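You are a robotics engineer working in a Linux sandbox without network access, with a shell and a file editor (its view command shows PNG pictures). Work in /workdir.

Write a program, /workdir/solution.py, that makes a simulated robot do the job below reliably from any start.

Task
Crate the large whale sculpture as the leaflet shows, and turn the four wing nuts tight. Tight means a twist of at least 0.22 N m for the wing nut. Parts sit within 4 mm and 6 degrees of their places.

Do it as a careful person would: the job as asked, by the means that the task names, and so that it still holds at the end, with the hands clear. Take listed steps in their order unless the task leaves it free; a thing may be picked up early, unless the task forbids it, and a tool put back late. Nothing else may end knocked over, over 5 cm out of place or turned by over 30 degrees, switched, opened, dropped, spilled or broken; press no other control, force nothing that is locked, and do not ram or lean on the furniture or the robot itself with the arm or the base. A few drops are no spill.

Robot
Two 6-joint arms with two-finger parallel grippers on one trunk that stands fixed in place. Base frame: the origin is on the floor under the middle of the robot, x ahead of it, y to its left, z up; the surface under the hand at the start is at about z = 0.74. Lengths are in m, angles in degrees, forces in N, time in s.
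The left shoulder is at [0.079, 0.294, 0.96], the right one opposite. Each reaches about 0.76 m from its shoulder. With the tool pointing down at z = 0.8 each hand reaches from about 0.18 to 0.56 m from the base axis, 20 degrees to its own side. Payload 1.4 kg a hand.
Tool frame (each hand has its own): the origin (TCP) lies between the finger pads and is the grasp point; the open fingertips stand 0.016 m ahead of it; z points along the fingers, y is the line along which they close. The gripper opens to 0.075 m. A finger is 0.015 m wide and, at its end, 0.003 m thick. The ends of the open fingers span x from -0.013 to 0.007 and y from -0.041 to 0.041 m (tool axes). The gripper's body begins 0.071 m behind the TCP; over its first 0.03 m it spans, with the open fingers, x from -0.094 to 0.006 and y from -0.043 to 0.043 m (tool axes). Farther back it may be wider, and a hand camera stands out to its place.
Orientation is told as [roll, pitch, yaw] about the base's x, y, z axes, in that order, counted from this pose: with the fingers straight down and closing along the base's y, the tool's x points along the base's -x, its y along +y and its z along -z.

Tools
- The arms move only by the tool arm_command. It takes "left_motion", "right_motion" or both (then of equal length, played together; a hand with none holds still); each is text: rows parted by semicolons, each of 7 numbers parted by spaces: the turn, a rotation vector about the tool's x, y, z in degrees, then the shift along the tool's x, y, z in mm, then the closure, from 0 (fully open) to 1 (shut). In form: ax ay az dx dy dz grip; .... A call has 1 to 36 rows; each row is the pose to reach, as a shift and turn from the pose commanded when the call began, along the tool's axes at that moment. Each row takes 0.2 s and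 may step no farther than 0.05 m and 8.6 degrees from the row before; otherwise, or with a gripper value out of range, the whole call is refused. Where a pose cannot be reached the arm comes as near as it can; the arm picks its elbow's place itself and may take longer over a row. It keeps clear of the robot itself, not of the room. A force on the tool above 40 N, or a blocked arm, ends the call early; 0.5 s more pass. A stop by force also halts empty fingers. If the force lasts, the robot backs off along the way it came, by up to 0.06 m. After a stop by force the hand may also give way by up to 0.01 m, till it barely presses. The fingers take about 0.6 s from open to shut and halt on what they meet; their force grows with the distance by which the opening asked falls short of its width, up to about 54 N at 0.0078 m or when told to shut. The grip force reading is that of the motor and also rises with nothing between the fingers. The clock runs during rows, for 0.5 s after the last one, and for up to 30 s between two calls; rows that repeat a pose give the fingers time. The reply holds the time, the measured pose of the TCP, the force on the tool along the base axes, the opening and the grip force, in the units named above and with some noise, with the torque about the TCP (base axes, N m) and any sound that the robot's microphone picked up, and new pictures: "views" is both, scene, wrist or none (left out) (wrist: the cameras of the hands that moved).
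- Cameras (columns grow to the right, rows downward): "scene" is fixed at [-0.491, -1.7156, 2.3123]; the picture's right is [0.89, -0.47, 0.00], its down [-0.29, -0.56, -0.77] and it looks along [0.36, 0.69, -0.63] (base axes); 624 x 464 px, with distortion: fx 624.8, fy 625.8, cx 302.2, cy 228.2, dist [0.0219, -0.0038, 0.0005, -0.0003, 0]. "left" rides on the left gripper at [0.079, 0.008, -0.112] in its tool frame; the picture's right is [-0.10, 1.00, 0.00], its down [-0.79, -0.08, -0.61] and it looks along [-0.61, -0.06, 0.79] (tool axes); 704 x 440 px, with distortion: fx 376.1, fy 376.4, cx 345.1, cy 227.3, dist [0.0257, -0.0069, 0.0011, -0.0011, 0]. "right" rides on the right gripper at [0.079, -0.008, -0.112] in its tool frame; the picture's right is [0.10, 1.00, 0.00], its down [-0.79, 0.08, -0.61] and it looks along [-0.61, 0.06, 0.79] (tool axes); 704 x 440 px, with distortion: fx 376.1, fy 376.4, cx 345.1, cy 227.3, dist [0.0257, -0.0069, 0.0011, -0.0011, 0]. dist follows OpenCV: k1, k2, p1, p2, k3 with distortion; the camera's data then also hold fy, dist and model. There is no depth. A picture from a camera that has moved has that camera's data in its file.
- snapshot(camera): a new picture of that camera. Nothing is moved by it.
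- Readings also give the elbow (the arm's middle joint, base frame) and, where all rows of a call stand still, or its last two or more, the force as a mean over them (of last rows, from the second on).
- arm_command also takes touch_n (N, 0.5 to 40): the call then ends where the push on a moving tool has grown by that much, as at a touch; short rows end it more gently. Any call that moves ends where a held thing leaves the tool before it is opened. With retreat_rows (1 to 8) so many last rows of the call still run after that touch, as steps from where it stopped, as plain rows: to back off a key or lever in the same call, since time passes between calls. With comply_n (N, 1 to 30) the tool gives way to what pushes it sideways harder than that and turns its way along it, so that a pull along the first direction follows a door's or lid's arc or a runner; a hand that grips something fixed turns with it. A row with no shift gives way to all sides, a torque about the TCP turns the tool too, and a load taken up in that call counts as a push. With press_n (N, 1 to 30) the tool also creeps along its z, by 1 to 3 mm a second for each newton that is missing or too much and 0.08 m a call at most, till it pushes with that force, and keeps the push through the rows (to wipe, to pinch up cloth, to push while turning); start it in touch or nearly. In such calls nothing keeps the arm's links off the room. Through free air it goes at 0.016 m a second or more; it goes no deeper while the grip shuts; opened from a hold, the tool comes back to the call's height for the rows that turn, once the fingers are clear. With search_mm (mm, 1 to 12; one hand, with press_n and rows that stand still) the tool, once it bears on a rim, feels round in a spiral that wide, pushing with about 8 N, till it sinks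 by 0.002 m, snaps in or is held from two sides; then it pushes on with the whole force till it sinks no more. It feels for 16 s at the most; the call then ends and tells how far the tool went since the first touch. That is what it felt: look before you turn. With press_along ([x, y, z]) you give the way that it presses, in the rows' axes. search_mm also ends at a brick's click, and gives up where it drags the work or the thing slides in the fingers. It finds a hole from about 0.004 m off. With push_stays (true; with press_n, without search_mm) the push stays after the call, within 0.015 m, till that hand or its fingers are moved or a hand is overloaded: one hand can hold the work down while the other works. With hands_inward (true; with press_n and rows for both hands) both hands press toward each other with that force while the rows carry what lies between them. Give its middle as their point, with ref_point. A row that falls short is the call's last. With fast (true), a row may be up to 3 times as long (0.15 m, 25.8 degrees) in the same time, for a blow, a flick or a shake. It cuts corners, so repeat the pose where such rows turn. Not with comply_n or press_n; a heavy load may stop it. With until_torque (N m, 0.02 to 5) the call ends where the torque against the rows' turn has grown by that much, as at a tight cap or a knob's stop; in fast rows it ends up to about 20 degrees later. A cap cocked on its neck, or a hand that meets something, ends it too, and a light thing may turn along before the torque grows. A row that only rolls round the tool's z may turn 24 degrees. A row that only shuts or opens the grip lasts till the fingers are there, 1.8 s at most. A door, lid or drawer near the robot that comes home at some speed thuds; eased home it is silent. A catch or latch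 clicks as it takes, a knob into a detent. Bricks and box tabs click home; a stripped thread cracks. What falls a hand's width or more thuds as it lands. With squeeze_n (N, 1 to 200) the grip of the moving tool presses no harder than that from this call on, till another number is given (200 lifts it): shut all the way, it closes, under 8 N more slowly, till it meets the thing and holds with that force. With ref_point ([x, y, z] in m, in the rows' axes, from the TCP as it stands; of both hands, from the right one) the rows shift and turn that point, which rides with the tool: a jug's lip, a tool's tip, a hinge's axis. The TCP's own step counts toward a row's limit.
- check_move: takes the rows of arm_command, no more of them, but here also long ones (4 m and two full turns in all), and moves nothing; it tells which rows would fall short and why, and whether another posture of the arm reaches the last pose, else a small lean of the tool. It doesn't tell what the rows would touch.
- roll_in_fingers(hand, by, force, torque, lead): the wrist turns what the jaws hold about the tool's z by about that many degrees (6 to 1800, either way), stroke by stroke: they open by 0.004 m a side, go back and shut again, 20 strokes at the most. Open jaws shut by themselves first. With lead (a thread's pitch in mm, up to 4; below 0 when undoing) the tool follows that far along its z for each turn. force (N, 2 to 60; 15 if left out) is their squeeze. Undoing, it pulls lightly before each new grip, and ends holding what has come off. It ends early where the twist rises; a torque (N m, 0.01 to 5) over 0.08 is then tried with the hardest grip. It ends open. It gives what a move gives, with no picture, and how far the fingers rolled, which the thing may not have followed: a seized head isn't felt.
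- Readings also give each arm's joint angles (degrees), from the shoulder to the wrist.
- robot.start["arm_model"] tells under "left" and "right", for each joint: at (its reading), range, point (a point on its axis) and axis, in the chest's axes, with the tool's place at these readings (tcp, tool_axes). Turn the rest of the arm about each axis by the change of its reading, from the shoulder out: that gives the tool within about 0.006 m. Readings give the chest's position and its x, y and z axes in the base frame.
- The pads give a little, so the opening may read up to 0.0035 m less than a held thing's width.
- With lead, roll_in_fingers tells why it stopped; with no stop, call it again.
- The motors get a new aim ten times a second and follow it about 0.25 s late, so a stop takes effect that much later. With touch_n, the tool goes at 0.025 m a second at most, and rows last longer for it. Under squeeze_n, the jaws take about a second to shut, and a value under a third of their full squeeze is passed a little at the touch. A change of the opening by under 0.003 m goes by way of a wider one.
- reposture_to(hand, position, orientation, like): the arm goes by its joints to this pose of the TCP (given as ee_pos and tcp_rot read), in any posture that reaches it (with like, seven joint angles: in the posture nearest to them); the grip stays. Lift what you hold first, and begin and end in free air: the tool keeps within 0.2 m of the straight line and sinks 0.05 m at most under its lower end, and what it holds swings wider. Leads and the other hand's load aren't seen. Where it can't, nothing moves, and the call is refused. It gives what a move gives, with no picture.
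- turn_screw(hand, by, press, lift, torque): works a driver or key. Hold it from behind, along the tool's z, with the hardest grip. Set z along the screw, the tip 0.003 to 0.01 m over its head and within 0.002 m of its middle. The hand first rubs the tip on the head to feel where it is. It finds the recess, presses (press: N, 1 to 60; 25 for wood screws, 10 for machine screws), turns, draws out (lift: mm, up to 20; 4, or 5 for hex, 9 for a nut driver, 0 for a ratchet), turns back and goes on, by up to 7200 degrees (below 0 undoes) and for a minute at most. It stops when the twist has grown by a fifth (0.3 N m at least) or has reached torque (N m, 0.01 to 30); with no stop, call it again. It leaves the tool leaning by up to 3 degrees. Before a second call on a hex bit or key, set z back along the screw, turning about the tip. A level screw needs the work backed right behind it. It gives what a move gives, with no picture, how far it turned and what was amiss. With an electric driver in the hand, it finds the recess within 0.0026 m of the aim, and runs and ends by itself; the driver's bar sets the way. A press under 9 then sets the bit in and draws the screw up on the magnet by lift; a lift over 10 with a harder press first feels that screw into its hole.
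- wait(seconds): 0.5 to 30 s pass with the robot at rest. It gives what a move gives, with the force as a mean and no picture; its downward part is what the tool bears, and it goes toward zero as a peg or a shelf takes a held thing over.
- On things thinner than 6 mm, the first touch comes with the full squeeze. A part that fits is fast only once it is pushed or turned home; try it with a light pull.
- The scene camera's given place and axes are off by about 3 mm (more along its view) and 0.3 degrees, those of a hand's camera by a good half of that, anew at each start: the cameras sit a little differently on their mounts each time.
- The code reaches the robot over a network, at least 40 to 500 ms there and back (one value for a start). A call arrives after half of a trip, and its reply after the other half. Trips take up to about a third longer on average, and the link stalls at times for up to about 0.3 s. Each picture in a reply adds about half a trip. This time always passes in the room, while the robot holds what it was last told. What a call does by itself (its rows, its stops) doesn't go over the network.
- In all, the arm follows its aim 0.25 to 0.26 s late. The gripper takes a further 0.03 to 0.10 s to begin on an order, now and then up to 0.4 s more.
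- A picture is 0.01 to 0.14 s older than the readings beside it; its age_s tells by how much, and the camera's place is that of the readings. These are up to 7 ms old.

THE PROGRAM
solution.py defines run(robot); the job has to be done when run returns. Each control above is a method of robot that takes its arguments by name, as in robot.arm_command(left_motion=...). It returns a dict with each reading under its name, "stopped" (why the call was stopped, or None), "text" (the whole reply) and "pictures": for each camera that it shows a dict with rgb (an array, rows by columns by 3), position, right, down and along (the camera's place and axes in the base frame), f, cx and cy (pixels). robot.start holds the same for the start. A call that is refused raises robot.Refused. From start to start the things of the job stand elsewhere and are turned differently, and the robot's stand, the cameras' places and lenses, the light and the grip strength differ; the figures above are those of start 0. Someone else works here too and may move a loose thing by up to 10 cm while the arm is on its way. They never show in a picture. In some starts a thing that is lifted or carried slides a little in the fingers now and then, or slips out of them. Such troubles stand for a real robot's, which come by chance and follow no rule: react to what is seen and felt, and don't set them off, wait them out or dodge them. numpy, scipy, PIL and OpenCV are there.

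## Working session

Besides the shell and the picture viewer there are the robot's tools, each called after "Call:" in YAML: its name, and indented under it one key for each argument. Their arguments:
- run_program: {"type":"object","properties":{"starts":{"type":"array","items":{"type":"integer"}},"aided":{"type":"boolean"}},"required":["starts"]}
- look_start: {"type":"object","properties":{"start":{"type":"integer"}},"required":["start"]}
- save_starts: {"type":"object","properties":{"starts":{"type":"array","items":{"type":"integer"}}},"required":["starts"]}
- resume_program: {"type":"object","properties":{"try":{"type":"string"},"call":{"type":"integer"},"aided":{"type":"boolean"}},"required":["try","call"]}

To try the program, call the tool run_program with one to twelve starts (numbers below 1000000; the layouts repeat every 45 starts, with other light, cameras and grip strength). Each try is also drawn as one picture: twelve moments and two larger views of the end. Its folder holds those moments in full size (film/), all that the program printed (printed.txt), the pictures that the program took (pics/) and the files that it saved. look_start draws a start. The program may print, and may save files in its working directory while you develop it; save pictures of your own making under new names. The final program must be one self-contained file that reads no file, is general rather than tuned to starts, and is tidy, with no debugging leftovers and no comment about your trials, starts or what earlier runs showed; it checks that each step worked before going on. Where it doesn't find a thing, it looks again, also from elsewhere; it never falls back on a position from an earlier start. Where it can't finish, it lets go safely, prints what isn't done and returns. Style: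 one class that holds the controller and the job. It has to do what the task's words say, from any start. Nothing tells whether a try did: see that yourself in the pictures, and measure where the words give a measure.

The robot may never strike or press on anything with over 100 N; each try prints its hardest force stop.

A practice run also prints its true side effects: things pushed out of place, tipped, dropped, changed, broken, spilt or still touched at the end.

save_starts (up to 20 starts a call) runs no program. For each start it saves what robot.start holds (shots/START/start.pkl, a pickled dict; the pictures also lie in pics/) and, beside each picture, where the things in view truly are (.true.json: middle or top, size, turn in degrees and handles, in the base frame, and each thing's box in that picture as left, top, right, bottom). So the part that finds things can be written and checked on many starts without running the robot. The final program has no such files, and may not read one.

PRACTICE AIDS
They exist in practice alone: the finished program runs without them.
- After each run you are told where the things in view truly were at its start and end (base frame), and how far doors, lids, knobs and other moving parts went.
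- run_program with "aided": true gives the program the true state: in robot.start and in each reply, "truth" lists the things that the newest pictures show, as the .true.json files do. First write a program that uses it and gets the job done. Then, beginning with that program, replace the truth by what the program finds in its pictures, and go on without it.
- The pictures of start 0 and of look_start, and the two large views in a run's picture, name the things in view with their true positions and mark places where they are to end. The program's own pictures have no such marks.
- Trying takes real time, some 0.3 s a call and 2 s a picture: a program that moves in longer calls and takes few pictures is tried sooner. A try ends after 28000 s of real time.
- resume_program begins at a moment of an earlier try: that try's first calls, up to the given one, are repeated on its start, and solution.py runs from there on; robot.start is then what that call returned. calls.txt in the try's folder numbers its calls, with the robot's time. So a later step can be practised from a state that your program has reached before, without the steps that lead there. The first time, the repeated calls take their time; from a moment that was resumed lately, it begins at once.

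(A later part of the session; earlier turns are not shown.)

```bash
cd /workdir && sed -n 1,380p src/g_job.py
```

```text
# ---------------------------------------------------------------- the controller and the job

BENCH = np.array([[-260, -600], [268, 580]]) * MM       # where the loose parts may lie
OPEN = 0.075
STANDOFF = 0.035                                        # how far back along the fingers a grasp begins
PLAY = 0.011                                            # how much wider than a part the fingers come to it
PARKED = np.radians([-8, -22, 106, 78, 90, 0])
AROUND_NUT = 0.052                                      # the opening at which the fingers pass round a nut's wings
TIGHT = 0.4                                             # N m beyond a nut's running twist; the job asks for 0.22
ROLL = 12 * DEG                                         # how far a flat part leans as it is fed into its seat
# How it is fed in by its two low corners: the rows that each stage takes; the corners' heights, their gaps to the side wall
# and the first one's gap to the end wall (mm); the share of the roll; the first one's push on the end wall, on the side wall
# and downward, and the second one's on the side wall and downward (N).
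DIP = np.array([(0, 6.0, 14.0, 3, 3.0, 2.5, 1.0, 0.0, 0.0, 0.0, 0.0, 0.0),
                (2, 2.0, 10.0, 3, 3.0, 2.5, 1.0, 0.0, 0.0, 0.0, 0.0, 0.0),
                (2, -1.5, 7.0, 3, 3.0, 2.5, 1.0, 0.0, 0.0, 0.8, 0.0, 0.0),
                (1, -1.5, 7.0, 3, 3.0, 2.5, 1.0, 0.0, 0.0, 0.8, 0.0, 0.0),
                (2, -3.5, 5.5, 0, 2.5, 2.5, 1.0, 0.0, 1.8, 0.8, 0.0, 0.0),
                (1, -3.5, 5.5, 0, 2.5, 2.5, 1.0, 0.0, 1.8, 0.8, 0.0, 0.0),
                (2, -4.0, 5.0, 0, 2.5, 2.5, 1.0, 0.0, 0.6, 1.2, 0.0, 0.0),
                (2, -4.0, 5.0, 0, 2.5, 0.0, 1.0, 1.8, 0.4, 0.4, 0.0, 0.0),
                (1, -4.0, 5.0, 0, 2.5, 0.0, 1.0, 1.8, 0.4, 0.4, 0.0, 0.0),
                (3, -4.0, -1.5, 0, 2.5, 0.0, 1.0, 0.8, 0.4, 0.6, 0.0, 0.6),
                (2, -4.0, -3.5, 0, 0.0, 0.0, 1.0, 0.4, 0.4, 0.6, 1.5, 0.7),
                (1, -4.0, -3.5, 0, 0.0, 0.0, 1.0, 0.4, 0.4, 0.6, 1.5, 0.7),
                (3, -6.0, -6.0, 0, 0.0, 0.0, 0.5, 0.0, 0.4, 1.0, 0.4, 1.0),
                (3, -12.0, -12.0, 0, 0.0, 0.0, 0.0, 0.0, 0.0, 0.7, 0.0, 0.7),
                (1, -12.0, -12.0, 0, 0.0, 0.0, 0.0, 0.0, 0.0, 0.7, 0.0, 0.7)])


class Crater:
    def __init__(self, robot):
        self.robot, self.kit, self.room, self.stand = robot, make_kit(), room_shape(), stand_shape()
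        self.steps = make_steps(self.kit)
        self.arms = [Record(name=name, side=side, at=k * ARM_STATES, balls=hand_balls(side), q=None, play=np.zeros(6),
                            sag=np.zeros(6), grip=0.0, held=None, mat=None, lookouts=lookouts(side))
                     for k, (name, side) in enumerate((("left", -1), ("right", 1)))]
        self.left, self.right = self.arms
        self.x = np.tile(np.concatenate([mean for mean, _ in ERRORS]), 2)
        self.P = np.diag(np.tile(np.concatenate([sd for _, sd in ERRORS]), 2) ** 2)
        for axis, (where, doubt) in enumerate(((0.46, 0.07), (-0.07, 0.08), (0.74 - TABLE * MM, 0.004))):
            both = [arm.at + ROOT.start + axis for arm in self.arms]
            self.x[both] = -where
            self.P[np.ix_(both, both)] += doubt ** 2
        self.things, self.ghosts = [], []
        self.base = self.add_thing(self.kit.base, pose(), np.zeros((6, 6)))
        self.read(robot.start)
        for arm in self.arms:
            arm.aim = chain(arm.side, arm.q)[6]
            self.find_mount(arm, robot.start["pictures"][arm.name])

    # ------------------------------------------------------------ readings and the filter

    def call(self, control, **arguments):
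        reply = getattr(self.robot, control)(**arguments)
        self.read(reply)
        return reply

    def read(self, reply):
        """Takes in the readings; the joint angles are rounded, so the tool's pose is used to refine them."""
        for arm in self.arms:
            q = np.radians(np.delete(reply[arm.name + "_joint angles"], 2))
            R = Rotation.from_euler("xyz", reply[arm.name + "_tcp_rot"], degrees=True).as_matrix() * (-1, 1, -1)
            frames = chain(arm.side, q)
            weights = np.repeat([1 / (0.05 * MM), 1 / (0.03 * DEG)], 3)
            A = np.vstack([jacobian(arm.side, frames) * weights[:, None], np.eye(6) * weights[3]])
            miss = offset(frames[6], pose(reply[arm.name + "_ee_pos"], R)) * weights
            q = q + np.linalg.lstsq(A, np.r_[miss, np.zeros(6)], rcond=None)[0]
            if arm.q is not None:
                self.note_motion(arm, q - arm.q)
            arm.q, arm.width = q, reply[arm.name + "_gripper_width"]
            arm.force = np.array(reply.get(arm.name + "_mean force", reply[arm.name + "_wrist_force"]))
            arm.torque = np.array(reply[arm.name + "_torque"])

    def note_motion(self, arm, step):
        """The joints' play is taken up against the motion, and what held only for the last posture fades."""
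        step = np.where(np.abs(step) > 0.06 * DEG, step, 0)
        arm.play = np.clip(arm.play - step / (0.3 * DEG), -1, 1)
        keep, local = np.exp(-norm(step) / (40 * DEG)), np.arange(LOCAL.start, LOCAL.stop) + arm.at
        self.x[local] *= keep
        self.P[local] *= keep
        self.P[:, local] *= keep
        self.P[local, local] += (1 - keep ** 2) * ERRORS[1][1] ** 2

    def add_thing(self, part, T, cov):
        thing = Record(part=part, at=len(self.P), arm=None, seat=None, lost=False)
        self.P = np.pad(self.P, (0, 6))
        self.things.append(thing)
        self.reset(thing, T, cov)
        return thing

    def reset(self, thing, T, cov, arm=None):
        """Forgets what was known of the thing's pose; T is in the tool's frame if an arm holds it."""
        own = slice(thing.at, thing.at + 6)
        self.P[own], self.P[:, own] = 0, 0
        self.P[own, own] = cov
        thing.T, thing.arm = T, arm

    def joint_errors(self, arm, q):
        """How far the joints are from their readings, and what each of the filter's terms adds to that."""
        torque = weight_torques(arm.side, chain(arm.side, q), arm.held.part.weight if arm.held else 0.0)
        terms = np.stack(np.broadcast_arrays(1.0, 1.0, arm.play, torque, np.tanh(torque / 0.05)), -2)
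        return (terms * self.x[arm.at:arm.at + ROOT.start].reshape(5, 6)).sum(-2), terms

    def root(self, arm):
        errors = self.x[arm.at:][ROOT]
        return shifted(swung(pose(), errors[3:], shoulder(arm.side)), errors[:3])

    def frames(self, arm, q=None):
        """The true frames of the arm's joints and of its tool at the readings q."""
        q = arm.q if q is None else q
        root = self.root(arm)
        frames = [root @ F for F in chain(arm.side, q + self.joint_errors(arm, q)[0])]
        return frames[:6] + [nudge(frames[6], self.x[arm.at:][TOOL])]

    def tool(self, arm, q=None):
        return self.frames(arm, q)[6]

    def readings_for(self, arm, T):
        """The readings at which the tool is truly at T; not finite where it cannot get there."""
        q = joints_for(arm.side, inv(self.root(arm)) @ T @ inv(nudge(pose(), self.x[arm.at:][TOOL])))
        return q - self.joint_errors(arm, q)[0]

    def tool_jacobian(self, arm):
        """How the filter's state nudges the tool, in its own axes."""
        frames, H = self.frames(arm), np.zeros((6, len(self.P)))
        own = H[:, arm.at:arm.at + ARM_STATES]
        own[:, :ROOT.start] = np.tile(jacobian(arm.side, frames), 5) * self.joint_errors(arm, arm.q)[1].ravel()
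        own[:, ROOT] = adjoint(inv(frames[6]) @ pose(frames[0][:3, 3]))
        own[:, TOOL] = np.eye(6)
        return H

    def where(self, thing):
        return self.tool(thing.arm) @ thing.T if thing.arm else thing.T

    def sight_jacobian(self, arm, thing):
        """How the filter's state nudges the thing as the arm's camera sees it, in the thing's axes."""
        H = np.zeros((6, len(self.P)))
        H[:, thing.at:thing.at + 6] = np.eye(6)
        if thing.arm is not arm:
            H -= adjoint(inv(self.where(thing)) @ self.tool(arm)) @ self.tool_jacobian(arm)
            if thing.arm:
                H += adjoint(inv(thing.T)) @ self.tool_jacobian(thing.arm)
        return H

    def update(self, H, S, step, info):
        """The Kalman update for a sighting whose nudge had the covariance S and came out as step."""
        gain = np.linalg.solve(S, H @ self.P).T
        change = gain @ step
        self.P = self.P - gain @ (S - np.linalg.inv(np.linalg.inv(S) + info)) @ gain.T
        self.P = (self.P + self.P.T) / 2
        self.x = self.x + change[:len(self.x)]
        for thing in self.things:
            thing.T = nudge(thing.T, change[thing.at:thing.at + 6])

    # ------------------------------------------------------------ seeing

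    def find_mount(self, arm, picture):
        """Finds where the camera sits on the hand from the open fingers in its picture."""
        u, _, v = np.linalg.svd(np.c_[picture["right"], picture["down"], picture["along"]])
        view, shape, doubt = make_view(picture), fingertip_shape(), spread(2.2, 0.01)
        view.T = inv(arm.aim) @ pose(picture["position"], u @ v)
        start = climb(lambda tries, blur: self.support([view], shape, tries, blur), pose(), doubt, (6, 4, 2, 1))[0]
        fit = fit_shape([view], shape, pose(), doubt, (), (4, 3, 2), start)
        arm.mount = view.T = inv(fit.T) @ view.T if fit.share > 0.7 else view.T
        arm.lens = Record(f=view.f, c=view.c, dist=view.dist, free=view.free & 1 - silhouette(view, finger_bodies(0), 12))

    def picture(self, arm):
        """A new view from the arm's camera, with the robot's own parts masked."""
        for _ in range(4):
            before = np.array([a.q for a in self.arms])
            reply = self.call("arm_command", views="wrist", **{arm.name + "_motion": f"0 0 0 0 0 0 {arm.grip:.3f}"})
            if np.abs([a.q for a in self.arms] - before).max() < 0.2 * DEG:
                break
        view = make_view(reply["pictures"][arm.name])
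        view.arm = arm
        view.T = self.tool(arm) @ arm.mount
        bodies = [apply(self.tool(arm), corners) for corners in finger_bodies(arm.width)]
        view.free &= 1 - silhouette(view, bodies, 5)
        other = self.other(arm)
        middles, radii = self.balls(other, other.q, other.width)
        view.free &= 1 - silhouette(view, middles[:, None] + radii[:, None, None] * CUBE * 0.85, 6)
        return view

    def other(self, arm):
        return self.right if arm is self.left else self.left

    def scenery(self, *but):
        return [(t.part.shape, self.where(t)) for t in self.things if not any(t is b for b in but)]

    def track(self, view, thing, least=0.6, start=None):
        """Fits a thing to the newest view; if enough of its edges are there, the filter learns from it."""
        arm, shape = view.arm, thing.part.shape
        view.T = self.tool(arm) @ arm.mount
        T, others, H = self.where(thing), self.scenery(thing), self.sight_jacobian(arm, thing)
        S = H @ self.P @ H.T + spread(0.08, 0.03)
        points, tangents = visible_edges(view, shape, T, others)
        if len(points) < 12:
            return Record(found=False, share=0.0, seen=0.0)
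        J = pixel_jacobian(view, points, trace(view, points, tangents, T)[1], T)
        doubt = np.sqrt(((J @ S) * J).sum(1).mean())
        fits = [fit_shape([view], shape, T, S, others, (5, 3, 2, 2) if doubt > 1 else (3, 2, 2), start)]
        if start is None and fits[0].share < 0.92:
            cov = 4 * S + spread(0.3, 0.03)
            sizes, ways = np.linalg.eigh(np.linalg.cholesky(cov).T @ J.T @ J @ np.linalg.cholesky(cov) / len(J))
            ways = (np.linalg.cholesky(cov) @ ways / np.sqrt(np.maximum(sizes, 1))).T[-3:]
            starts = [nudge(T, way * pixels_off) for way in ways for pixels_off in (3, -3)]
            mask = view.free & 1 - self.cover(view, thing)
            blurs = [blur for blur in (8, 4, 2) if blur < 3 * max(doubt, 0.7)] + [1]
            starts.append(climb(lambda tries, blur: self.support([view], shape, tries, blur, [mask]), T, cov, blurs)[0])
            fits += [fit_shape([view], shape, T, cov, others, (3, 2, 2), start) for start in starts]
        for fit in fits:
            fit.step = offset(T, fit.T)
            fit.surprise = fit.step @ np.linalg.solve(S, fit.step)
        fit = max(fits, key=lambda f: f.share - 0.001 * f.surprise)
        fit.found = fit.share > least + 0.002 * fit.surprise and fit.seen > 10
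        if fit.found:
            if fit.surprise > 25:
                self.doubt(arm, thing, fit.surprise / 12)
                return self.track(view, thing, least, fit.T)
            info = fit.info * min(1.0, (100 / fit.seen) ** 0.5) * fit.share ** 6
            self.update(H, S, fit.step, info @ np.linalg.inv(np.eye(6) + spread(0.05, 0.02) @ info))
        return fit

    def doubt(self, arm, thing, factor):
        """Widens the filter's doubt about an arm and a thing after a sighting that it did not expect."""
        scale = np.ones(len(self.P))
        scale[arm.at:arm.at + ARM_STATES] = scale[thing.at:thing.at + 6] = factor ** 0.5
        self.P = self.P * np.outer(scale, scale)

    def cover(self, view, thing):
        """The mask of the things that are nearer to the camera than this one, or stand on it."""
        eye = view.T[:3, 3]
        far = np.inf if thing is self.base else norm(apply(self.where(thing), thing.part.shape.middle) - eye)
        bodies = [apply(T, corners) for shape, T in self.scenery(thing, self.base) for corners in shape.corners]
        return silhouette(view, [body for body in bodies if norm(body.mean(0) - eye) < far])

    @staticmethod
    def support(views, shape, tries, blur, masks=None):
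        """How well the views bear out the shape's edges at each of the poses in tries."""
        found = [edge_support(v, shape, tries, blur, masks and masks[k]) for k, v in enumerate(views)]
        strength, number = np.sum(found, 0)
        return strength / (number + 0.25)

    def colours(self, view):
        """Masks of the bench's green mat and of the parts' colours, judged against the mat's own tint."""
        if not hasattr(view, "masks"):
            red, blue, light = tints(view)
            green = (red < -0.04) & (blue < 0.06) & (light > 3.6) & (view.free > 0)
            if green.sum() > 20000 or view.arm.mat is None:
                view.arm.mat = [np.median(image[green]) for image in (red, blue, light)]
            red, blue, light = red - view.arm.mat[0], blue - view.arm.mat[1], light - view.arm.mat[2]
            masks = dict(mat=(red < 0.09) & (blue < 0.1) & (light > -1.0) & (light < 0.5),
                         wood=(red > 0.14) & (blue < 0.1) & (red < 0.95), red=red > 0.62,
                         grey=(red > 0.08) & (red < 0.5) & (blue > -0.08 + 0.2 * red))
            view.masks = {name: mask.astype(np.uint8) & view.free for name, mask in masks.items()}
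            view.masks["mat"] = cv2.erode(view.masks["mat"], np.ones((5, 5), np.uint8))
        return view.masks

    def detect(self, views, part, rests, area, count=1, but=(), level=TABLE * MM):
        """Searches the views for parts of one kind that rest in the area and are not yet known; the best come first."""
        shape, others = part.shape, self.scenery(*but)
        pitch = float(np.clip(norm(shape.half) / 12, 3.5 * MM, 7 * MM))
        bodies = [apply(P, corners) for s, P in others for corners in s.corners if level < 0 or s is not self.kit.base.shape]
        blank = [view.free & 1 - silhouette(view, bodies, 1) for view in views]
        tries = []
        for rest in rests:
            reach = norm(apply(rest, np.vstack(shape.corners))[:, :2]).max()
            period = part.period if rest is part.rests[0] else 2 * np.pi
            yaws = np.arange(0, period, np.clip(1.5 * pitch / reach, 3 * DEG, 15 * DEG))
            tries.append(self.plausible(views, blank, part, grid(area, pitch, level), about(2, yaws) @ rest))
        tries = np.concatenate(tries)
        scores = np.zeros((len(views), len(tries)))
        for k, (view, mask) in enumerate(zip(views, blank)):
            own = self.colour_votes([view], [mask], part, apply(tries, shape.core[:10]))[0] > 0.45
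            if own.any():
                strength, number = edge_support(view, shape, tries[own], 3, mask, 60)
                scores[k, own] = (strength - 0.3 * number) / (number + 0.3)
        total, found = (np.maximum(scores, 0) ** 2).sum(0), []
        for _ in range(4 * count + 6 if len(tries) else 0):
            best = total.argmax()
            if total[best] < 0.01 or sum(fit.share > 0.85 for fit in found) >= count:
                break
            T, k = tries[best], scores[:, best].argmax()
            total[norm(offset(T, tries) / np.repeat([2.5 * pitch, 0.5], 3)) < 1] = 0
            fit = self.rate(views, blank, part, self.refine(views[k], part, T, pitch, others, blank[k]), others)
            rivals = [f for f in found if distance(shape, apply(inv(f.T) @ fit.T, shape.core)).min() < 1 * MM]
            if fit.share > 0.78 and fit.merit > max([8] + [f.merit for f in rivals]):
                found = [f for f in found if not any(f is rival for rival in rivals)] + [fit]
                if fit.share > 0.85:
                    total[distance(shape, apply(inv(fit.T) @ tries, shape.core[:8])).min(1) < 4 * MM] = 0
        return sorted(found, key=lambda f: -f.merit)[:count]

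    def colour_votes(self, views, blank, part, points):
        """For sets of points within a part: the best share of its colour in any view, and the worst share of mat."""
        votes = []
        for view, mask in zip(views, blank):
            at = cells(view, project(view, points))
            masks = self.colours(view)
            votes.append([(masks[part.colour][at] & mask[at]).mean(-1), masks["mat"][at].mean(-1)])
        return np.max(votes, 0)

    def plausible(self, views, blank, part, places, turns):
        """The poses, of all turns at all places, at which the pictures show the part's colour."""
        core = apply(turns, part.shape.core)
        central = core[0, np.argmin(norm(core[0, :, :2]))] * EZ
        ring = central + np.c_[circle(0.25 * part.shape.half[:2].min(), n=5), np.zeros(5)]
        coloured, mat = self.colour_votes(views, blank, part, places[:, None] + ring)
        places = places[(coloured > 0.1) & (mat < 0.7)]
        tries = []
        for T, points in zip(turns, core):
            left = places
            for count, least, most in ((5, 0.3, 0.5), (16, 0.5, 0.26)):
                coloured, mat = self.colour_votes(views, blank, part, left[:, None] + points[:count])
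                left = left[(coloured > least) & (mat < most)]
            tries.append(shifted(T, left))
        return np.concatenate(tries)

    def refine(self, view, part, T, pitch, others, mask):
        """Fits a rough find to a view."""
        shape = part.shape
        swing = min(pitch / norm(shape.half[:2]) / DEG, 12)
        cov = spread(np.array([pitch / MM, pitch / MM, 1.0]), np.array([0.3, 0.3, swing]), T[:3, :3].T)
        start = climb(lambda tries, blur: self.support([view], shape, tries, blur, [mask]), T, cov, (2, 1), 120)[0]
        return fit_shape([view], shape, T, 2 * cov, others, (3, 2, 2), start).T

    def rate(self, views, blank, part, T, others):
        """Weighs what all views say for the pose T and for those that look nearly like it, and gives the best."""
        shape, cov, fits = part.shape, spread(2.2, 0.7), []
        for view, mask in zip(views, blank):
            if len(visible_edges(view, shape, T, others)[0]) > 25:
                start = climb(lambda tries, blur: self.support([view], shape, tries, blur, [mask]), T, cov, (3, 1), 100)[0]
                near = max((fit_shape([view], shape, T, cov, others, (3, 2), s) for s in (start, T)), key=lambda f: f.share)
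                fits.append([fit_shape([view], shape, near.T @ guise, cov, others, (2,)) for guise in part.guises])
        if not fits:
            return Record(T=T, merit=0.0, share=0.0, lead=0.0)
        seen, share = np.moveaxis([[(f.seen, f.share) for f in row] for row in fits], -1, 0)
        merits = (seen * (share - 0.6)).sum(0)
        k = merits.argmax()
        weights = seen[:, k] * share[:, k] ** 6 + 1e-9
        T = T @ part.guises[k]
        T = nudge(T, weights @ offset(T, np.array([row[k].T for row in fits])) / weights.sum())
        return Record(T=T, merit=merits[k], share=seen[:, k] @ share[:, k] / (seen[:, k].sum() + 1),
                      lead=merits[k] - np.delete(merits, k).max(initial=0))

    @staticmethod
    def resting(T, shift_mm, turn_deg):
        """The covariance of a thing that rests on something level."""
        return spread(np.array([shift_mm, shift_mm, 0.4]), np.array([0.25, 0.25, turn_deg]), T[:3, :3].T)

    def find_base(self, view):
        """Searches one view for the base while the arm's errors are still unknown."""
        shape, H = self.kit.base.shape, self.sight_jacobian(view.arm, self.base)
        S = H @ self.P @ H.T + spread(1, 0.1)
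        tries = nudge(pose(), np.random.default_rng(0).standard_normal((30000, 6)) @ np.linalg.cholesky(S).T * 1.1)
        coloured, mat = self.colour_votes([view], [view.free], self.kit.base, apply(tries, PLATE_POINTS))
        tries = tries[(coloured > 0.35) & (mat < 0.15)]
        if not len(tries):
            return False
        scores = self.support([view], shape, tries, 8)
        near = np.linalg.inv(np.linalg.inv(S) + np.linalg.inv(spread(np.array([8, 8, 15]), np.array([3, 3, 3]))))
        fits = []
        for _ in range(10):
            T = tries[scores.argmax()]
            scores[norm(tries[:, :2, 3] - T[:2, 3]) < 12 * MM] = 0
            start = climb(lambda tries, blur: self.support([view], shape, tries, blur), T, near, (6, 4, 3, 2))[0]
            fits.append(fit_shape([view], shape, pose(), S, (), (6, 4, 3, 2, 2), start))
        best = max(fits, key=lambda f: f.share * f.seen / (f.seen + 100))
        return best.seen > 200 and self.track(view, self.base, 0.6, best.T).found

    # ------------------------------------------------------------ keeping clear

    def balls(self, arm, q, width, held=False):
        """Balls that cover the hand and forearm at the readings q, with points on what the hand holds."""
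        frames = self.frames(arm, q)
        local, radii = spread_hand(arm.balls, width)
        if held and arm.held:
            shape = arm.held.part.shape
```

```bash
cd /workdir && sed -n 381,742p src/g_job.py
```

```text
            skin = np.vstack([*shape.corners, shape.edges[::3, :3]])
            local, radii = np.vstack([local, apply(arm.held.T, skin)]), np.r_[radii, np.zeros(len(skin))]
        middles, more = arm_balls(arm.side, frames)
        return np.concatenate([apply(frames[6], local), middles], -2), np.r_[radii, more]

    def clearance(self, arm, q, width, scenery, held=False, beside=None):
        """The least gap, up to 40 mm, between the arm and anything else, for each posture in q.
        beside holds the postures of the other arm to reckon with, if not its present one."""
        middles, radii = self.balls(arm, q, width, held)
        gaps = gaps_to([(self.room, pose()), (self.stand, self.root(arm)), *scenery], middles, radii, 40 * MM)
        gaps = np.minimum(gaps, middles[..., 2] - TABLE * MM - radii + 1 * MM).min(-1)
        other = self.other(arm)
        others, sizes = self.balls(other, np.atleast_2d(other.q if beside is None else beside), other.width, True)
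        mine, its = (radii > 7 * MM) | (radii < 2 * MM), (sizes > 7 * MM) | (sizes < 2 * MM)
        apart = cdist(others[:, its].reshape(-1, 3), middles[..., mine, :].reshape(-1, 3)) - np.tile(sizes[its], len(others))[:, None]
        return np.minimum(gaps, (apart.min(0).reshape(*gaps.shape, -1) - radii[mine]).min(-1) - 20 * MM)

    def obstacles(self, *but):
        return self.scenery(*but, *[a.held for a in self.arms if a.held]) + self.ghosts

    # ------------------------------------------------------------ moving

    def send(self, arm, aims, grip=None, **options):
        """Sends joint aims as rows. Returns why the motion was stopped, if it was."""
        arm.grip = arm.grip if grip is None else grip
        poses = chain(arm.side, np.array(aims))[6]
        while len(poses):
            steps = offset(arm.aim, poses[:36])
            turned = np.cumsum(norm(offset(np.concatenate([[arm.aim], poses[:len(steps) - 1]]), poses[:36])[:, 3:]))
            steps = steps[turned < 175 * DEG]
            rows = np.c_[steps[:, 3:] / DEG, steps[:, :3] / MM, np.full(len(steps), arm.grip)]
            text = ";".join(" ".join(f"{v:.3f}" for v in row) for row in rows)
            reply = self.call("arm_command", **{arm.name + "_motion": text}, **options)
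            short = "out of reach" in reply["text"] and np.abs(steps).max() > 1e-4
            if reply["stopped"] or short:
                arm.aim = chain(arm.side, arm.q)[6]
                return reply["stopped"] or "it fell short"
            arm.aim, poses = poses[len(steps) - 1], poses[len(steps):]
        return None

    def aim_of(self, arm):
        return joints_for(arm.side, arm.aim)

    def follow(self, arm, path, pace=45 * MM, grip=None, hold=0, **options):
        """Goes along a path of readings, at most pace a row."""
        path = np.vstack([arm.q, path])
        poses = chain(arm.side, path)[6]
        steps = offset(poses[:-1], poses[1:])
        pace = np.broadcast_to(pace, len(path))[1:]
        turns = np.maximum(norm(steps[:, 3:]), np.abs(np.diff(path, axis=0)).max(1))
        time = np.r_[0, np.cumsum(np.maximum(norm(steps[:, :3]) / pace, turns / (pace / MM * 0.11 + 2) / DEG))]
        count = max(1, int(np.ceil(time[-1] + min(time[-1] // 2, 2))))
        marks = np.cumsum(np.minimum(np.minimum(np.arange(1, count + 1), np.arange(count, 0, -1)), 3))
        rows = np.stack([np.interp(marks / marks[-1] * time[-1], time, joint) for joint in path.T], 1)
        rows[-1] = path[-1]
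        return self.drive(arm, rows, grip, hold, **options)

    def drive(self, arm, rows, grip=None, hold=0, push=None, wait=False, **options):
        """Goes through readings, one a row, aiming ahead of each joint by what its friction holds it back.
        push holds the force and torque, about the TCP, that the hand is to bear on something with in each row.
        With wait, the fingers are set before the arm moves."""
        aims, first, way = [], arm.q, np.clip((self.aim_of(arm) - arm.q - arm.sag) / friction(arm.side, arm.q), -1, 1)
        for last, q in zip([first, *rows], rows):
            way = np.where(np.abs(q - last) > 0.04 * DEG, np.sign(q - last), 0.7 * way if len(rows) == 1 else way)
            aims.append(q + arm.sag + friction(arm.side, q) * way)
        if push is not None:
            for k, wrench in enumerate(np.broadcast_to(push, (len(rows), 6))):
                frames = self.frames(arm, rows[k])
                aims[k] = aims[k] + (wrench.reshape(2, 3) @ frames[6][:3, :3]).ravel() @ jacobian(arm.side, frames) / STIFFNESS
        aims = self.within_limits(arm, aims + aims[-1:] * hold, 3 if options.get("fast") else 1)
        stopped = self.send(arm, [self.aim_of(arm)] * wait + aims, grip, **options)
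        if push is None and not stopped:
            self.learn_sag(arm, np.where(np.abs(arm.q - first) > 0.15 * DEG, way, np.nan))
        return stopped

    def within_limits(self, arm, aims, stride):
        """The aims, with more of them where a step would be too long for one row."""
        result, last = [], self.aim_of(arm)
        for q in aims:
            q = within_range(arm.side, q)
            step = offset(chain(arm.side, last)[6], chain(arm.side, q)[6])
            count = int(max(norm(step[:3]) / (48 * MM), norm(step[3:]) / (8.3 * DEG)) / stride) + 1
            result += [last + (q - last) * (k + 1) / count for k in range(count)]
            last = q
        return result

    def learn_sag(self, arm, way):
        """What is left of the aim's lead beside friction is the load's doing."""
        lead, trail = self.aim_of(arm) - arm.q, friction(arm.side, arm.q)
        moving = np.where(np.isnan(way), arm.sag, lead - trail * np.nan_to_num(way))
        arm.sag = np.clip(arm.sag + 0.3 * (moving - arm.sag), lead - 1.5 * trail, lead + 1.5 * trail).clip(-1.5 * DEG, 1.5 * DEG)

    def line(self, arm, goal, start=None):
        """The readings along the straight way of the tool to a goal."""
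        start = self.tool(arm) if start is None else start
        step = offset(start, goal)
        count = 2 + int(max(norm(step[:3]) / (8 * MM), norm(step[3:]) / (4 * DEG)))
        return self.readings_for(arm, nudge(start, np.outer(np.arange(1, count + 1) / count, step)))

    def slide(self, arm, goal, pace=15 * MM, **options):
        return self.follow(arm, self.line(arm, goal), pace, **options)

    def settle(self, arm, goal, within, point=(0, 0, 0), tries=5):
        """Corrects the tool till a point that rides with it is within so many metres of where it belongs."""
        for attempt in range(tries + 1):
            miss = norm((apply(self.tool(arm), point) - apply(goal, point)) * (1, 1, 0.5))
            if miss < within or attempt == tries:
                return miss
            self.follow(arm, self.readings_for(arm, goal), 6 * MM)

    def set_opening(self, arm, width, **options):
        return self.send(arm, [self.aim_of(arm)], float(np.clip(1 - width / OPEN, 0, 1)), **options)

    def raised(self, arm, q):
        """Postures above and behind q through which the arm may come to it or leave it."""
        T, result = self.tool(arm, q), []
        inward = unit((self.frames(arm, q)[0][:3, 3] - T[:3, 3]) * (1, 1, 0))
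        for height in (T[2, 3] + 0.05, T[2, 3] + 0.11, 0.27):
            tries = shifted(T, EZ * max(height - T[2, 3], 0.02) + np.outer(np.arange(-2, 12) * 0.02, inward))
            postures = self.readings_for(arm, tries)
            costs = strain(postures) + np.abs(np.arange(-2, 12)) * 0.15
            if np.isfinite(costs.min()):
                result.append(postures[costs.argmin()])
        return result

    def escape(self, arm, q, width, scenery):
        """Small steps from the readings q toward open space."""
        ways = unit([(x, y, z) for x in (-1, 0, 1) for y in (-1, 0, 1) for z in (0, 1, 3) if x or y or z]) * 0.021
        path, gap = [q], self.clearance(arm, q, width, scenery, True)
        while gap < 25 * MM and len(path) < 7:
            tries = self.readings_for(arm, shifted(self.tool(arm, path[-1]), np.multiply.outer((1 / 3, 2 / 3, 1), ways)))
            gaps = self.clearance(arm, tries, width, scenery, True)
            usable = np.isfinite(strain(tries[-1])) & (gaps.min(0) > gap - 1 * MM)
            if not usable.any():
                break
            best = np.where(usable, gaps.mean(0) + 0.3 * ways[:, 2], -np.inf).argmax()
            path, gap = path + [tries[-1, best]], gaps[-1, best]
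        return path

    def route(self, arm, goal, width):
        """The shortest of some ways through joint space that keeps clear, with the gap at each of its steps."""
        scenery, start = self.obstacles(), arm.q
        ends = self.tool(arm, np.array([start, goal]))[:, :3, 3]
        gaps_at_ends = self.clearance(arm, np.array([start, goal]), width, scenery, True)
        known = {}

        def leg(a, b):
            key = (a.tobytes(), b.tobytes())
            if key not in known:
                count = 2 + int(max(np.abs(b - a).max() / (3 * DEG), norm(np.subtract(*self.tool(arm, np.array([a, b]))[:, :3, 3])) / 0.012))
                path = a + np.outer(np.arange(1, count + 1) / count, b - a)
                gaps = self.clearance(arm, path, width, scenery, True)
                away = norm(self.tool(arm, path)[:, None, :3, 3] - ends)
                wanted = np.minimum((gaps_at_ends - 3 * MM + 0.2 * away).min(1), 28 * MM)
                known[key] = (path, gaps, (gaps - wanted).min())
            return known[key]

        middles = [np.radians([a, 5, 75, 75, 90, a]) for a in (0, 30)]
        options = []
        for end in (start, goal):
            out = self.escape(arm, end, width, scenery)
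            options.append([first + more for first in [[end]] + [out] * (len(out) > 1)
                            for more in [[]] + [[q] for q in self.raised(arm, first[-1])]])
        ways = [a + m + b[::-1] for a in options[0] for b in options[1] for m in [[]] + [[q] for q in middles]]
        ways.sort(key=lambda way: norm(np.diff(way, axis=0) * (1, 1, 1, 0.6, 0.5, 0.3)).sum() + 0.05 * len(way))
        best = None
        for way in ways:
            legs = []
            for a, b in zip(way, way[1:]):
                legs.append(leg(a, b))
                if best and legs[-1][2] <= best[0]:
                    break
            else:
                best = (min(l[2] for l in legs), np.vstack([l[0] for l in legs]), np.concatenate([l[1] for l in legs]))
                if best[0] >= 0:
                    break
        if best[0] < 0 and best[2].min() < min(4 * MM, gaps_at_ends.min() - 3 * MM):
            raise RuntimeError("there is no clear way for the " + arm.name + " arm")
        return best[1], best[2]

    def make_room(self, arm, postures):
        """Parks the other arm if it is in the way of these postures."""
        near, parked = (self.clearance(arm, postures, OPEN, [], True, beside) for beside in (None, PARKED))
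        if (near < np.minimum(parked, 15 * MM)).any() and not self.other(arm).held:
            self.park(self.other(arm))

    def travel(self, arm, goal, width=None):
        """Goes to the readings goal by a clear way, slowly where it is narrow."""
        if goal is not PARKED:
            self.make_room(arm, goal)
        try:
            path, gaps = self.route(arm, goal, max(arm.width, width or 0))
        except RuntimeError:
            if goal is PARKED or self.parked(self.other(arm)) or self.other(arm).held:
                raise
            self.park(self.other(arm))
            path, gaps = self.route(arm, goal, max(arm.width, width or 0))
        grip = arm.grip if width is None else 1 - width / OPEN
        pace = np.clip(8 * MM + 1.1 * gaps, 12 * MM, 45 * MM)
        # Fingers that start close to something keep their opening till they are away from it.
        away = (gaps >= min(12 * MM, gaps.max())).argmax() if gaps[0] < 6 * MM and abs(grip - arm.grip) > 0.05 else 0
        for part, closure in ((slice(away), arm.grip), (slice(away, None), grip)):
            stopped = len(path[part]) and self.follow(arm, path[part], np.r_[pace[part][0], pace[part]], closure)
            if stopped:
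                raise RuntimeError(f"the {arm.name} arm was stopped on its way: {stopped}")
        self.arrive(arm, goal)

    def arrive(self, arm, goal):
        """An arm that ends a free motion far from its goal has lost track of its aim, and takes it up anew."""
        if norm(self.tool(arm)[:3, 3] - self.tool(arm, goal)[:3, 3]) > 12 * MM and norm(arm.force) < 7:
            arm.aim, arm.sag = chain(arm.side, arm.q)[6], np.zeros(6)
            self.follow(arm, [goal], 10 * MM)

    @staticmethod
    def parked(arm):
        return np.abs(PARKED - arm.q).max() < 4 * DEG

    def park(self, arm):
        """Folds the arm out of the way at its own side."""
        if not self.parked(arm):
            self.travel(arm, PARKED)

    def vantage(self, arm, points, ranges, slant, beside=None):
        """The best posture, or None, from which the camera sees these points; slant gives the cost of each line of sight."""
        target, other = points.mean(0), self.other(arm)
        heading = np.arctan2(*(target - self.frames(arm)[0][:3, 3])[1::-1])
        turns = np.array([tool_turn(heading / DEG + yaw, tilt) for yaw in range(-105, 106, 15) for tilt in range(-20, 56, 10)])
        ray = arm.mount[:3, :3] @ unit([*((np.array((345, 95)) - arm.lens.c) / arm.lens.f), 1])
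        tries = np.concatenate([pose(target - turns @ (arm.mount[:3, 3] + r * ray), turns) for r in ranges])
        postures = np.vstack([arm.q, self.readings_for(arm, tries)])
        postures = postures[np.isfinite(strain(postures))]
        cameras = self.tool(arm, postures) @ arm.mount
        sights = target - cameras[:, :3, 3]
        costs = (strain(postures) + slant(unit(sights)) + 0.1 * norm(postures - arm.q) + 0.2 * (norm(postures - arm.q) > 0)
                 + 4 * np.maximum(norm(sights) - ranges[0], 0))
        shown = self.sight(arm, cameras, points) > 0
        order = np.argsort(costs + 4 * (1 - shown.mean(1)))[:120]
        order = order[self.clearance(arm, postures[order], 0.02, self.obstacles(), True, beside) > 25 * MM]
        middles, radii = self.balls(other, other.q if beside is None else np.atleast_2d(beside)[-1], other.width)
        for k in order:
            eye = cameras[k, :3, 3]
            rays = unit(points - eye)
            along = np.clip((middles - eye) @ rays.T, 0, norm(points - eye))
            shown[k] &= (norm(middles[:, None] - eye - along[..., None] * rays) > radii[:, None] + 3 * MM).all(0)
            for shape, T in self.obstacles():
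                shown[k] &= ~hidden(shape, apply(inv(T), eye), apply(inv(T), points))
        order = order[shown[order].any(1)]
        return postures[min(order, key=lambda k: costs[k] + 4 * (1 - shown[k].mean()))] if len(order) else None

    def look_at(self, arm, points, ranges):
        """Takes the camera to a good place above some points; the view, or None if there is no such place."""
        goal = self.vantage(arm, np.atleast_2d(points), ranges, lambda sights: 4 * (1 + sights[:, 2]), PARKED)
        if goal is None:
            return None
        self.park(self.other(arm))
        self.travel(arm, goal, None if arm.held else 0.0)
        return self.picture(arm)

    # ------------------------------------------------------------ finding things

    def scan(self, points, wishes):
        """Takes the view that shows the most of the points that are wished for, and lessens the wish for these."""
        options = []
        for arm in self.arms:
            cameras = self.tool(arm, arm.lookouts) @ arm.mount
            some = np.flatnonzero(wishes > 0.02 * wishes.max())[::1 + len(points) // 500]
            gains = self.sight(arm, cameras, points[some]) @ wishes[some]
            way = norm(arm.lookouts - arm.q) + 2.0 * (not self.parked(self.other(arm)))
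            options += [(gains[k] / (1 + 0.15 * way[k]), arm, arm.lookouts[k]) for k in np.argsort(-gains)[:60]]
        for _, arm, goal in sorted(options, key=lambda option: -option[0]):
            if self.clearance(arm, goal, 0.0, self.obstacles(), True, PARKED) > 30 * MM:
                self.park(self.other(arm))
                self.travel(arm, goal, None if arm.held else 0.0)
                view = self.picture(arm)
                self.track(view, self.base)
                view.T = self.tool(arm) @ arm.mount
                shown = np.minimum(2 * self.sight(arm, view.T, points), 1)
                for shape, T in self.scenery():
                    shown[hidden(shape, apply(inv(T), view.T[:3, 3]), apply(inv(T), points))] *= 0.4
                wishes *= 1 - 0.8 * shown
                return view
        raise RuntimeError("no arm can get to a place to look from")

    @staticmethod
    def sight(arm, cameras, points):
        """How well each camera pose shows each point past the shut fingers, from 0 to 1."""
        local = apply(inv(cameras), points)
        steep = (cameras[..., None, 2, 3] - points[:, 2]) / norm(local)
        inside = arm.lens.free[cells(arm.lens, pixels(arm.lens, local))] * (local[..., 2] > 0.05)
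        return inside * np.clip(0.36 / norm(local), 0, 1) ** 2 * steep ** 2

    def first_sight(self, arm):
        """Looks for the base, to learn the arm's errors."""
        for x, y, reach in ((0, 0, 0.45), (-0.06, -0.09, 0.45), (0.06, 0.09, 0.45), (0.08, -0.08, 0.35), (-0.08, 0.08, 0.35)):
            view = self.look_at(arm, (x, y, 0), (reach, reach + 0.05, reach - 0.05))
            if view and self.find_base(view):
                return
        raise RuntimeError("the " + arm.name + " hand's camera does not find the base")

    def inspect(self, views, parts, near, reach):
        """Takes a close look at the likeliest place, within about reach of near, that is neither bare nor explained."""
        points = grid(self.bench, 4 * MM, (TABLE + 3) * MM)
        bodies = [apply(T, corners) for shape, T in self.scenery() for corners in shape.corners]
        worth, coloured = 1.0 * (gaps_to([(self.room, pose()), *self.scenery()], points, 0.0, 8 * MM) > 5 * MM), False
        for view in views:
            at, masks, known = cells(view, project(view, points)), self.colours(view), silhouette(view, bodies, 3)
            shown = (view.free[at] > 0) & (known[at] == 0)
            coloured = coloured | shown & np.any([masks[part.colour][at] for part in parts], 0)
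            worth *= (1 - masks["mat"][at]) * np.where(shown & (norm(points - view.T[:3, 3]) < 0.28), 0.15, 1)
            worth *= np.where(norm(points - getattr(view, "target", EZ)) < 0.03, 0.1, 1)
        image = (worth * (0.3 + coloured)).reshape(len(np.unique(points[:, 1])), -1)
        worth = (cv2.GaussianBlur(image, (0, 0), 1.8) - 0.7 * cv2.GaussianBlur(image, (0, 0), 9)).ravel()
        target = points[(worth * np.exp(-(norm(points[:, :2] - near[:2]) / reach) ** 2)).argmax()]
        for arm in self.arms if target[1] > 0.06 else self.arms[::-1]:
            if view := self.look_at(arm, target + CUBE * (0.02, 0.02, 0), (0.21, 0.26, 0.32, 0.4)):
                self.track(view, self.base)
                view.T, view.target = self.tool(arm) @ arm.mount, target
                return views.append(view)

    def survey(self):
        """Looks over the bench till all parts are found; those that are not count as lost."""
        kit, points = self.kit, grid(BENCH, 15 * MM, (TABLE + 2) * MM)
        wishes, views, missing = 1.0 * (distance(kit.base.shape, points) > 0), [], []
        for arm in self.arms:
            self.first_sight(arm)
        for looks in (9, 1, 2, 2, 2, 2):
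            views += [self.scan(points, wishes) for _ in range(looks)]
            for _ in range(2 if missing else 0):
                self.inspect(views, missing, np.zeros(3), 0.5)
            fine = grid(BENCH, 5 * MM, TABLE * MM)
            bare = np.any([self.colours(view)["mat"][cells(view, project(view, fine))] for view in views], 0)
            self.bench = np.percentile(fine[bare, :2], (0.3, 99.7), 0)
            missing = self.identify(views)
            if not missing:
                break
            inside = (np.clip(points[:, :2], *self.bench) == points[:, :2]).all(1)
            mat = np.any([self.colours(view)["mat"][cells(view, project(view, points))] for view in views], 0)
            wishes = np.where(mat, 0.05, 1) * inside * (gaps_to(self.scenery(), points, 0.0, 8 * MM) > 5 * MM) * (wishes + 0.05)
        for name, (filled, empty) in kit.racks.items():
            if among(filled, missing):
                raise LookupError("the rack of " + name + " slats cannot be found")
            rack = self.of_kind(filled)[0]
            rack.part = empty
            for place in rack_places():
                self.add_thing(getattr(kit, name), rack.T @ place, self.resting(rack.T, 3, 1))
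        for part in missing:
            self.add_thing(part, pose(-EZ), spread(1, 1)).lost = True

    def identify(self, views):
        """Searches the views for the parts that are not yet known, the large ones first; gives those still missing."""
        kit = self.kit
        wanted = [(kit.racks["long"][0], 1), (kit.racks["short"][0], 1), (kit.lid, 1), (kit.whale, 1), (kit.post, 4),
                  (kit.cradle, 2), (kit.nut, 4)]
        for part, count in wanted:
            for rests in (part.rests[:1], part.rests[1:]):
                missing = count - len(self.of_kind(part))
                for fit in self.detect(views, part, rests, self.bench + [[-0.015], [0.015]], missing) if missing and rests else ():
                    self.add_thing(part, fit.T, self.resting(fit.T, 3, 2))
        return [part for part, count in wanted for _ in range(count - len(self.of_kind(part)))]

    def of_kind(self, part):
        return [thing for thing in self.things if thing.part is part]
```

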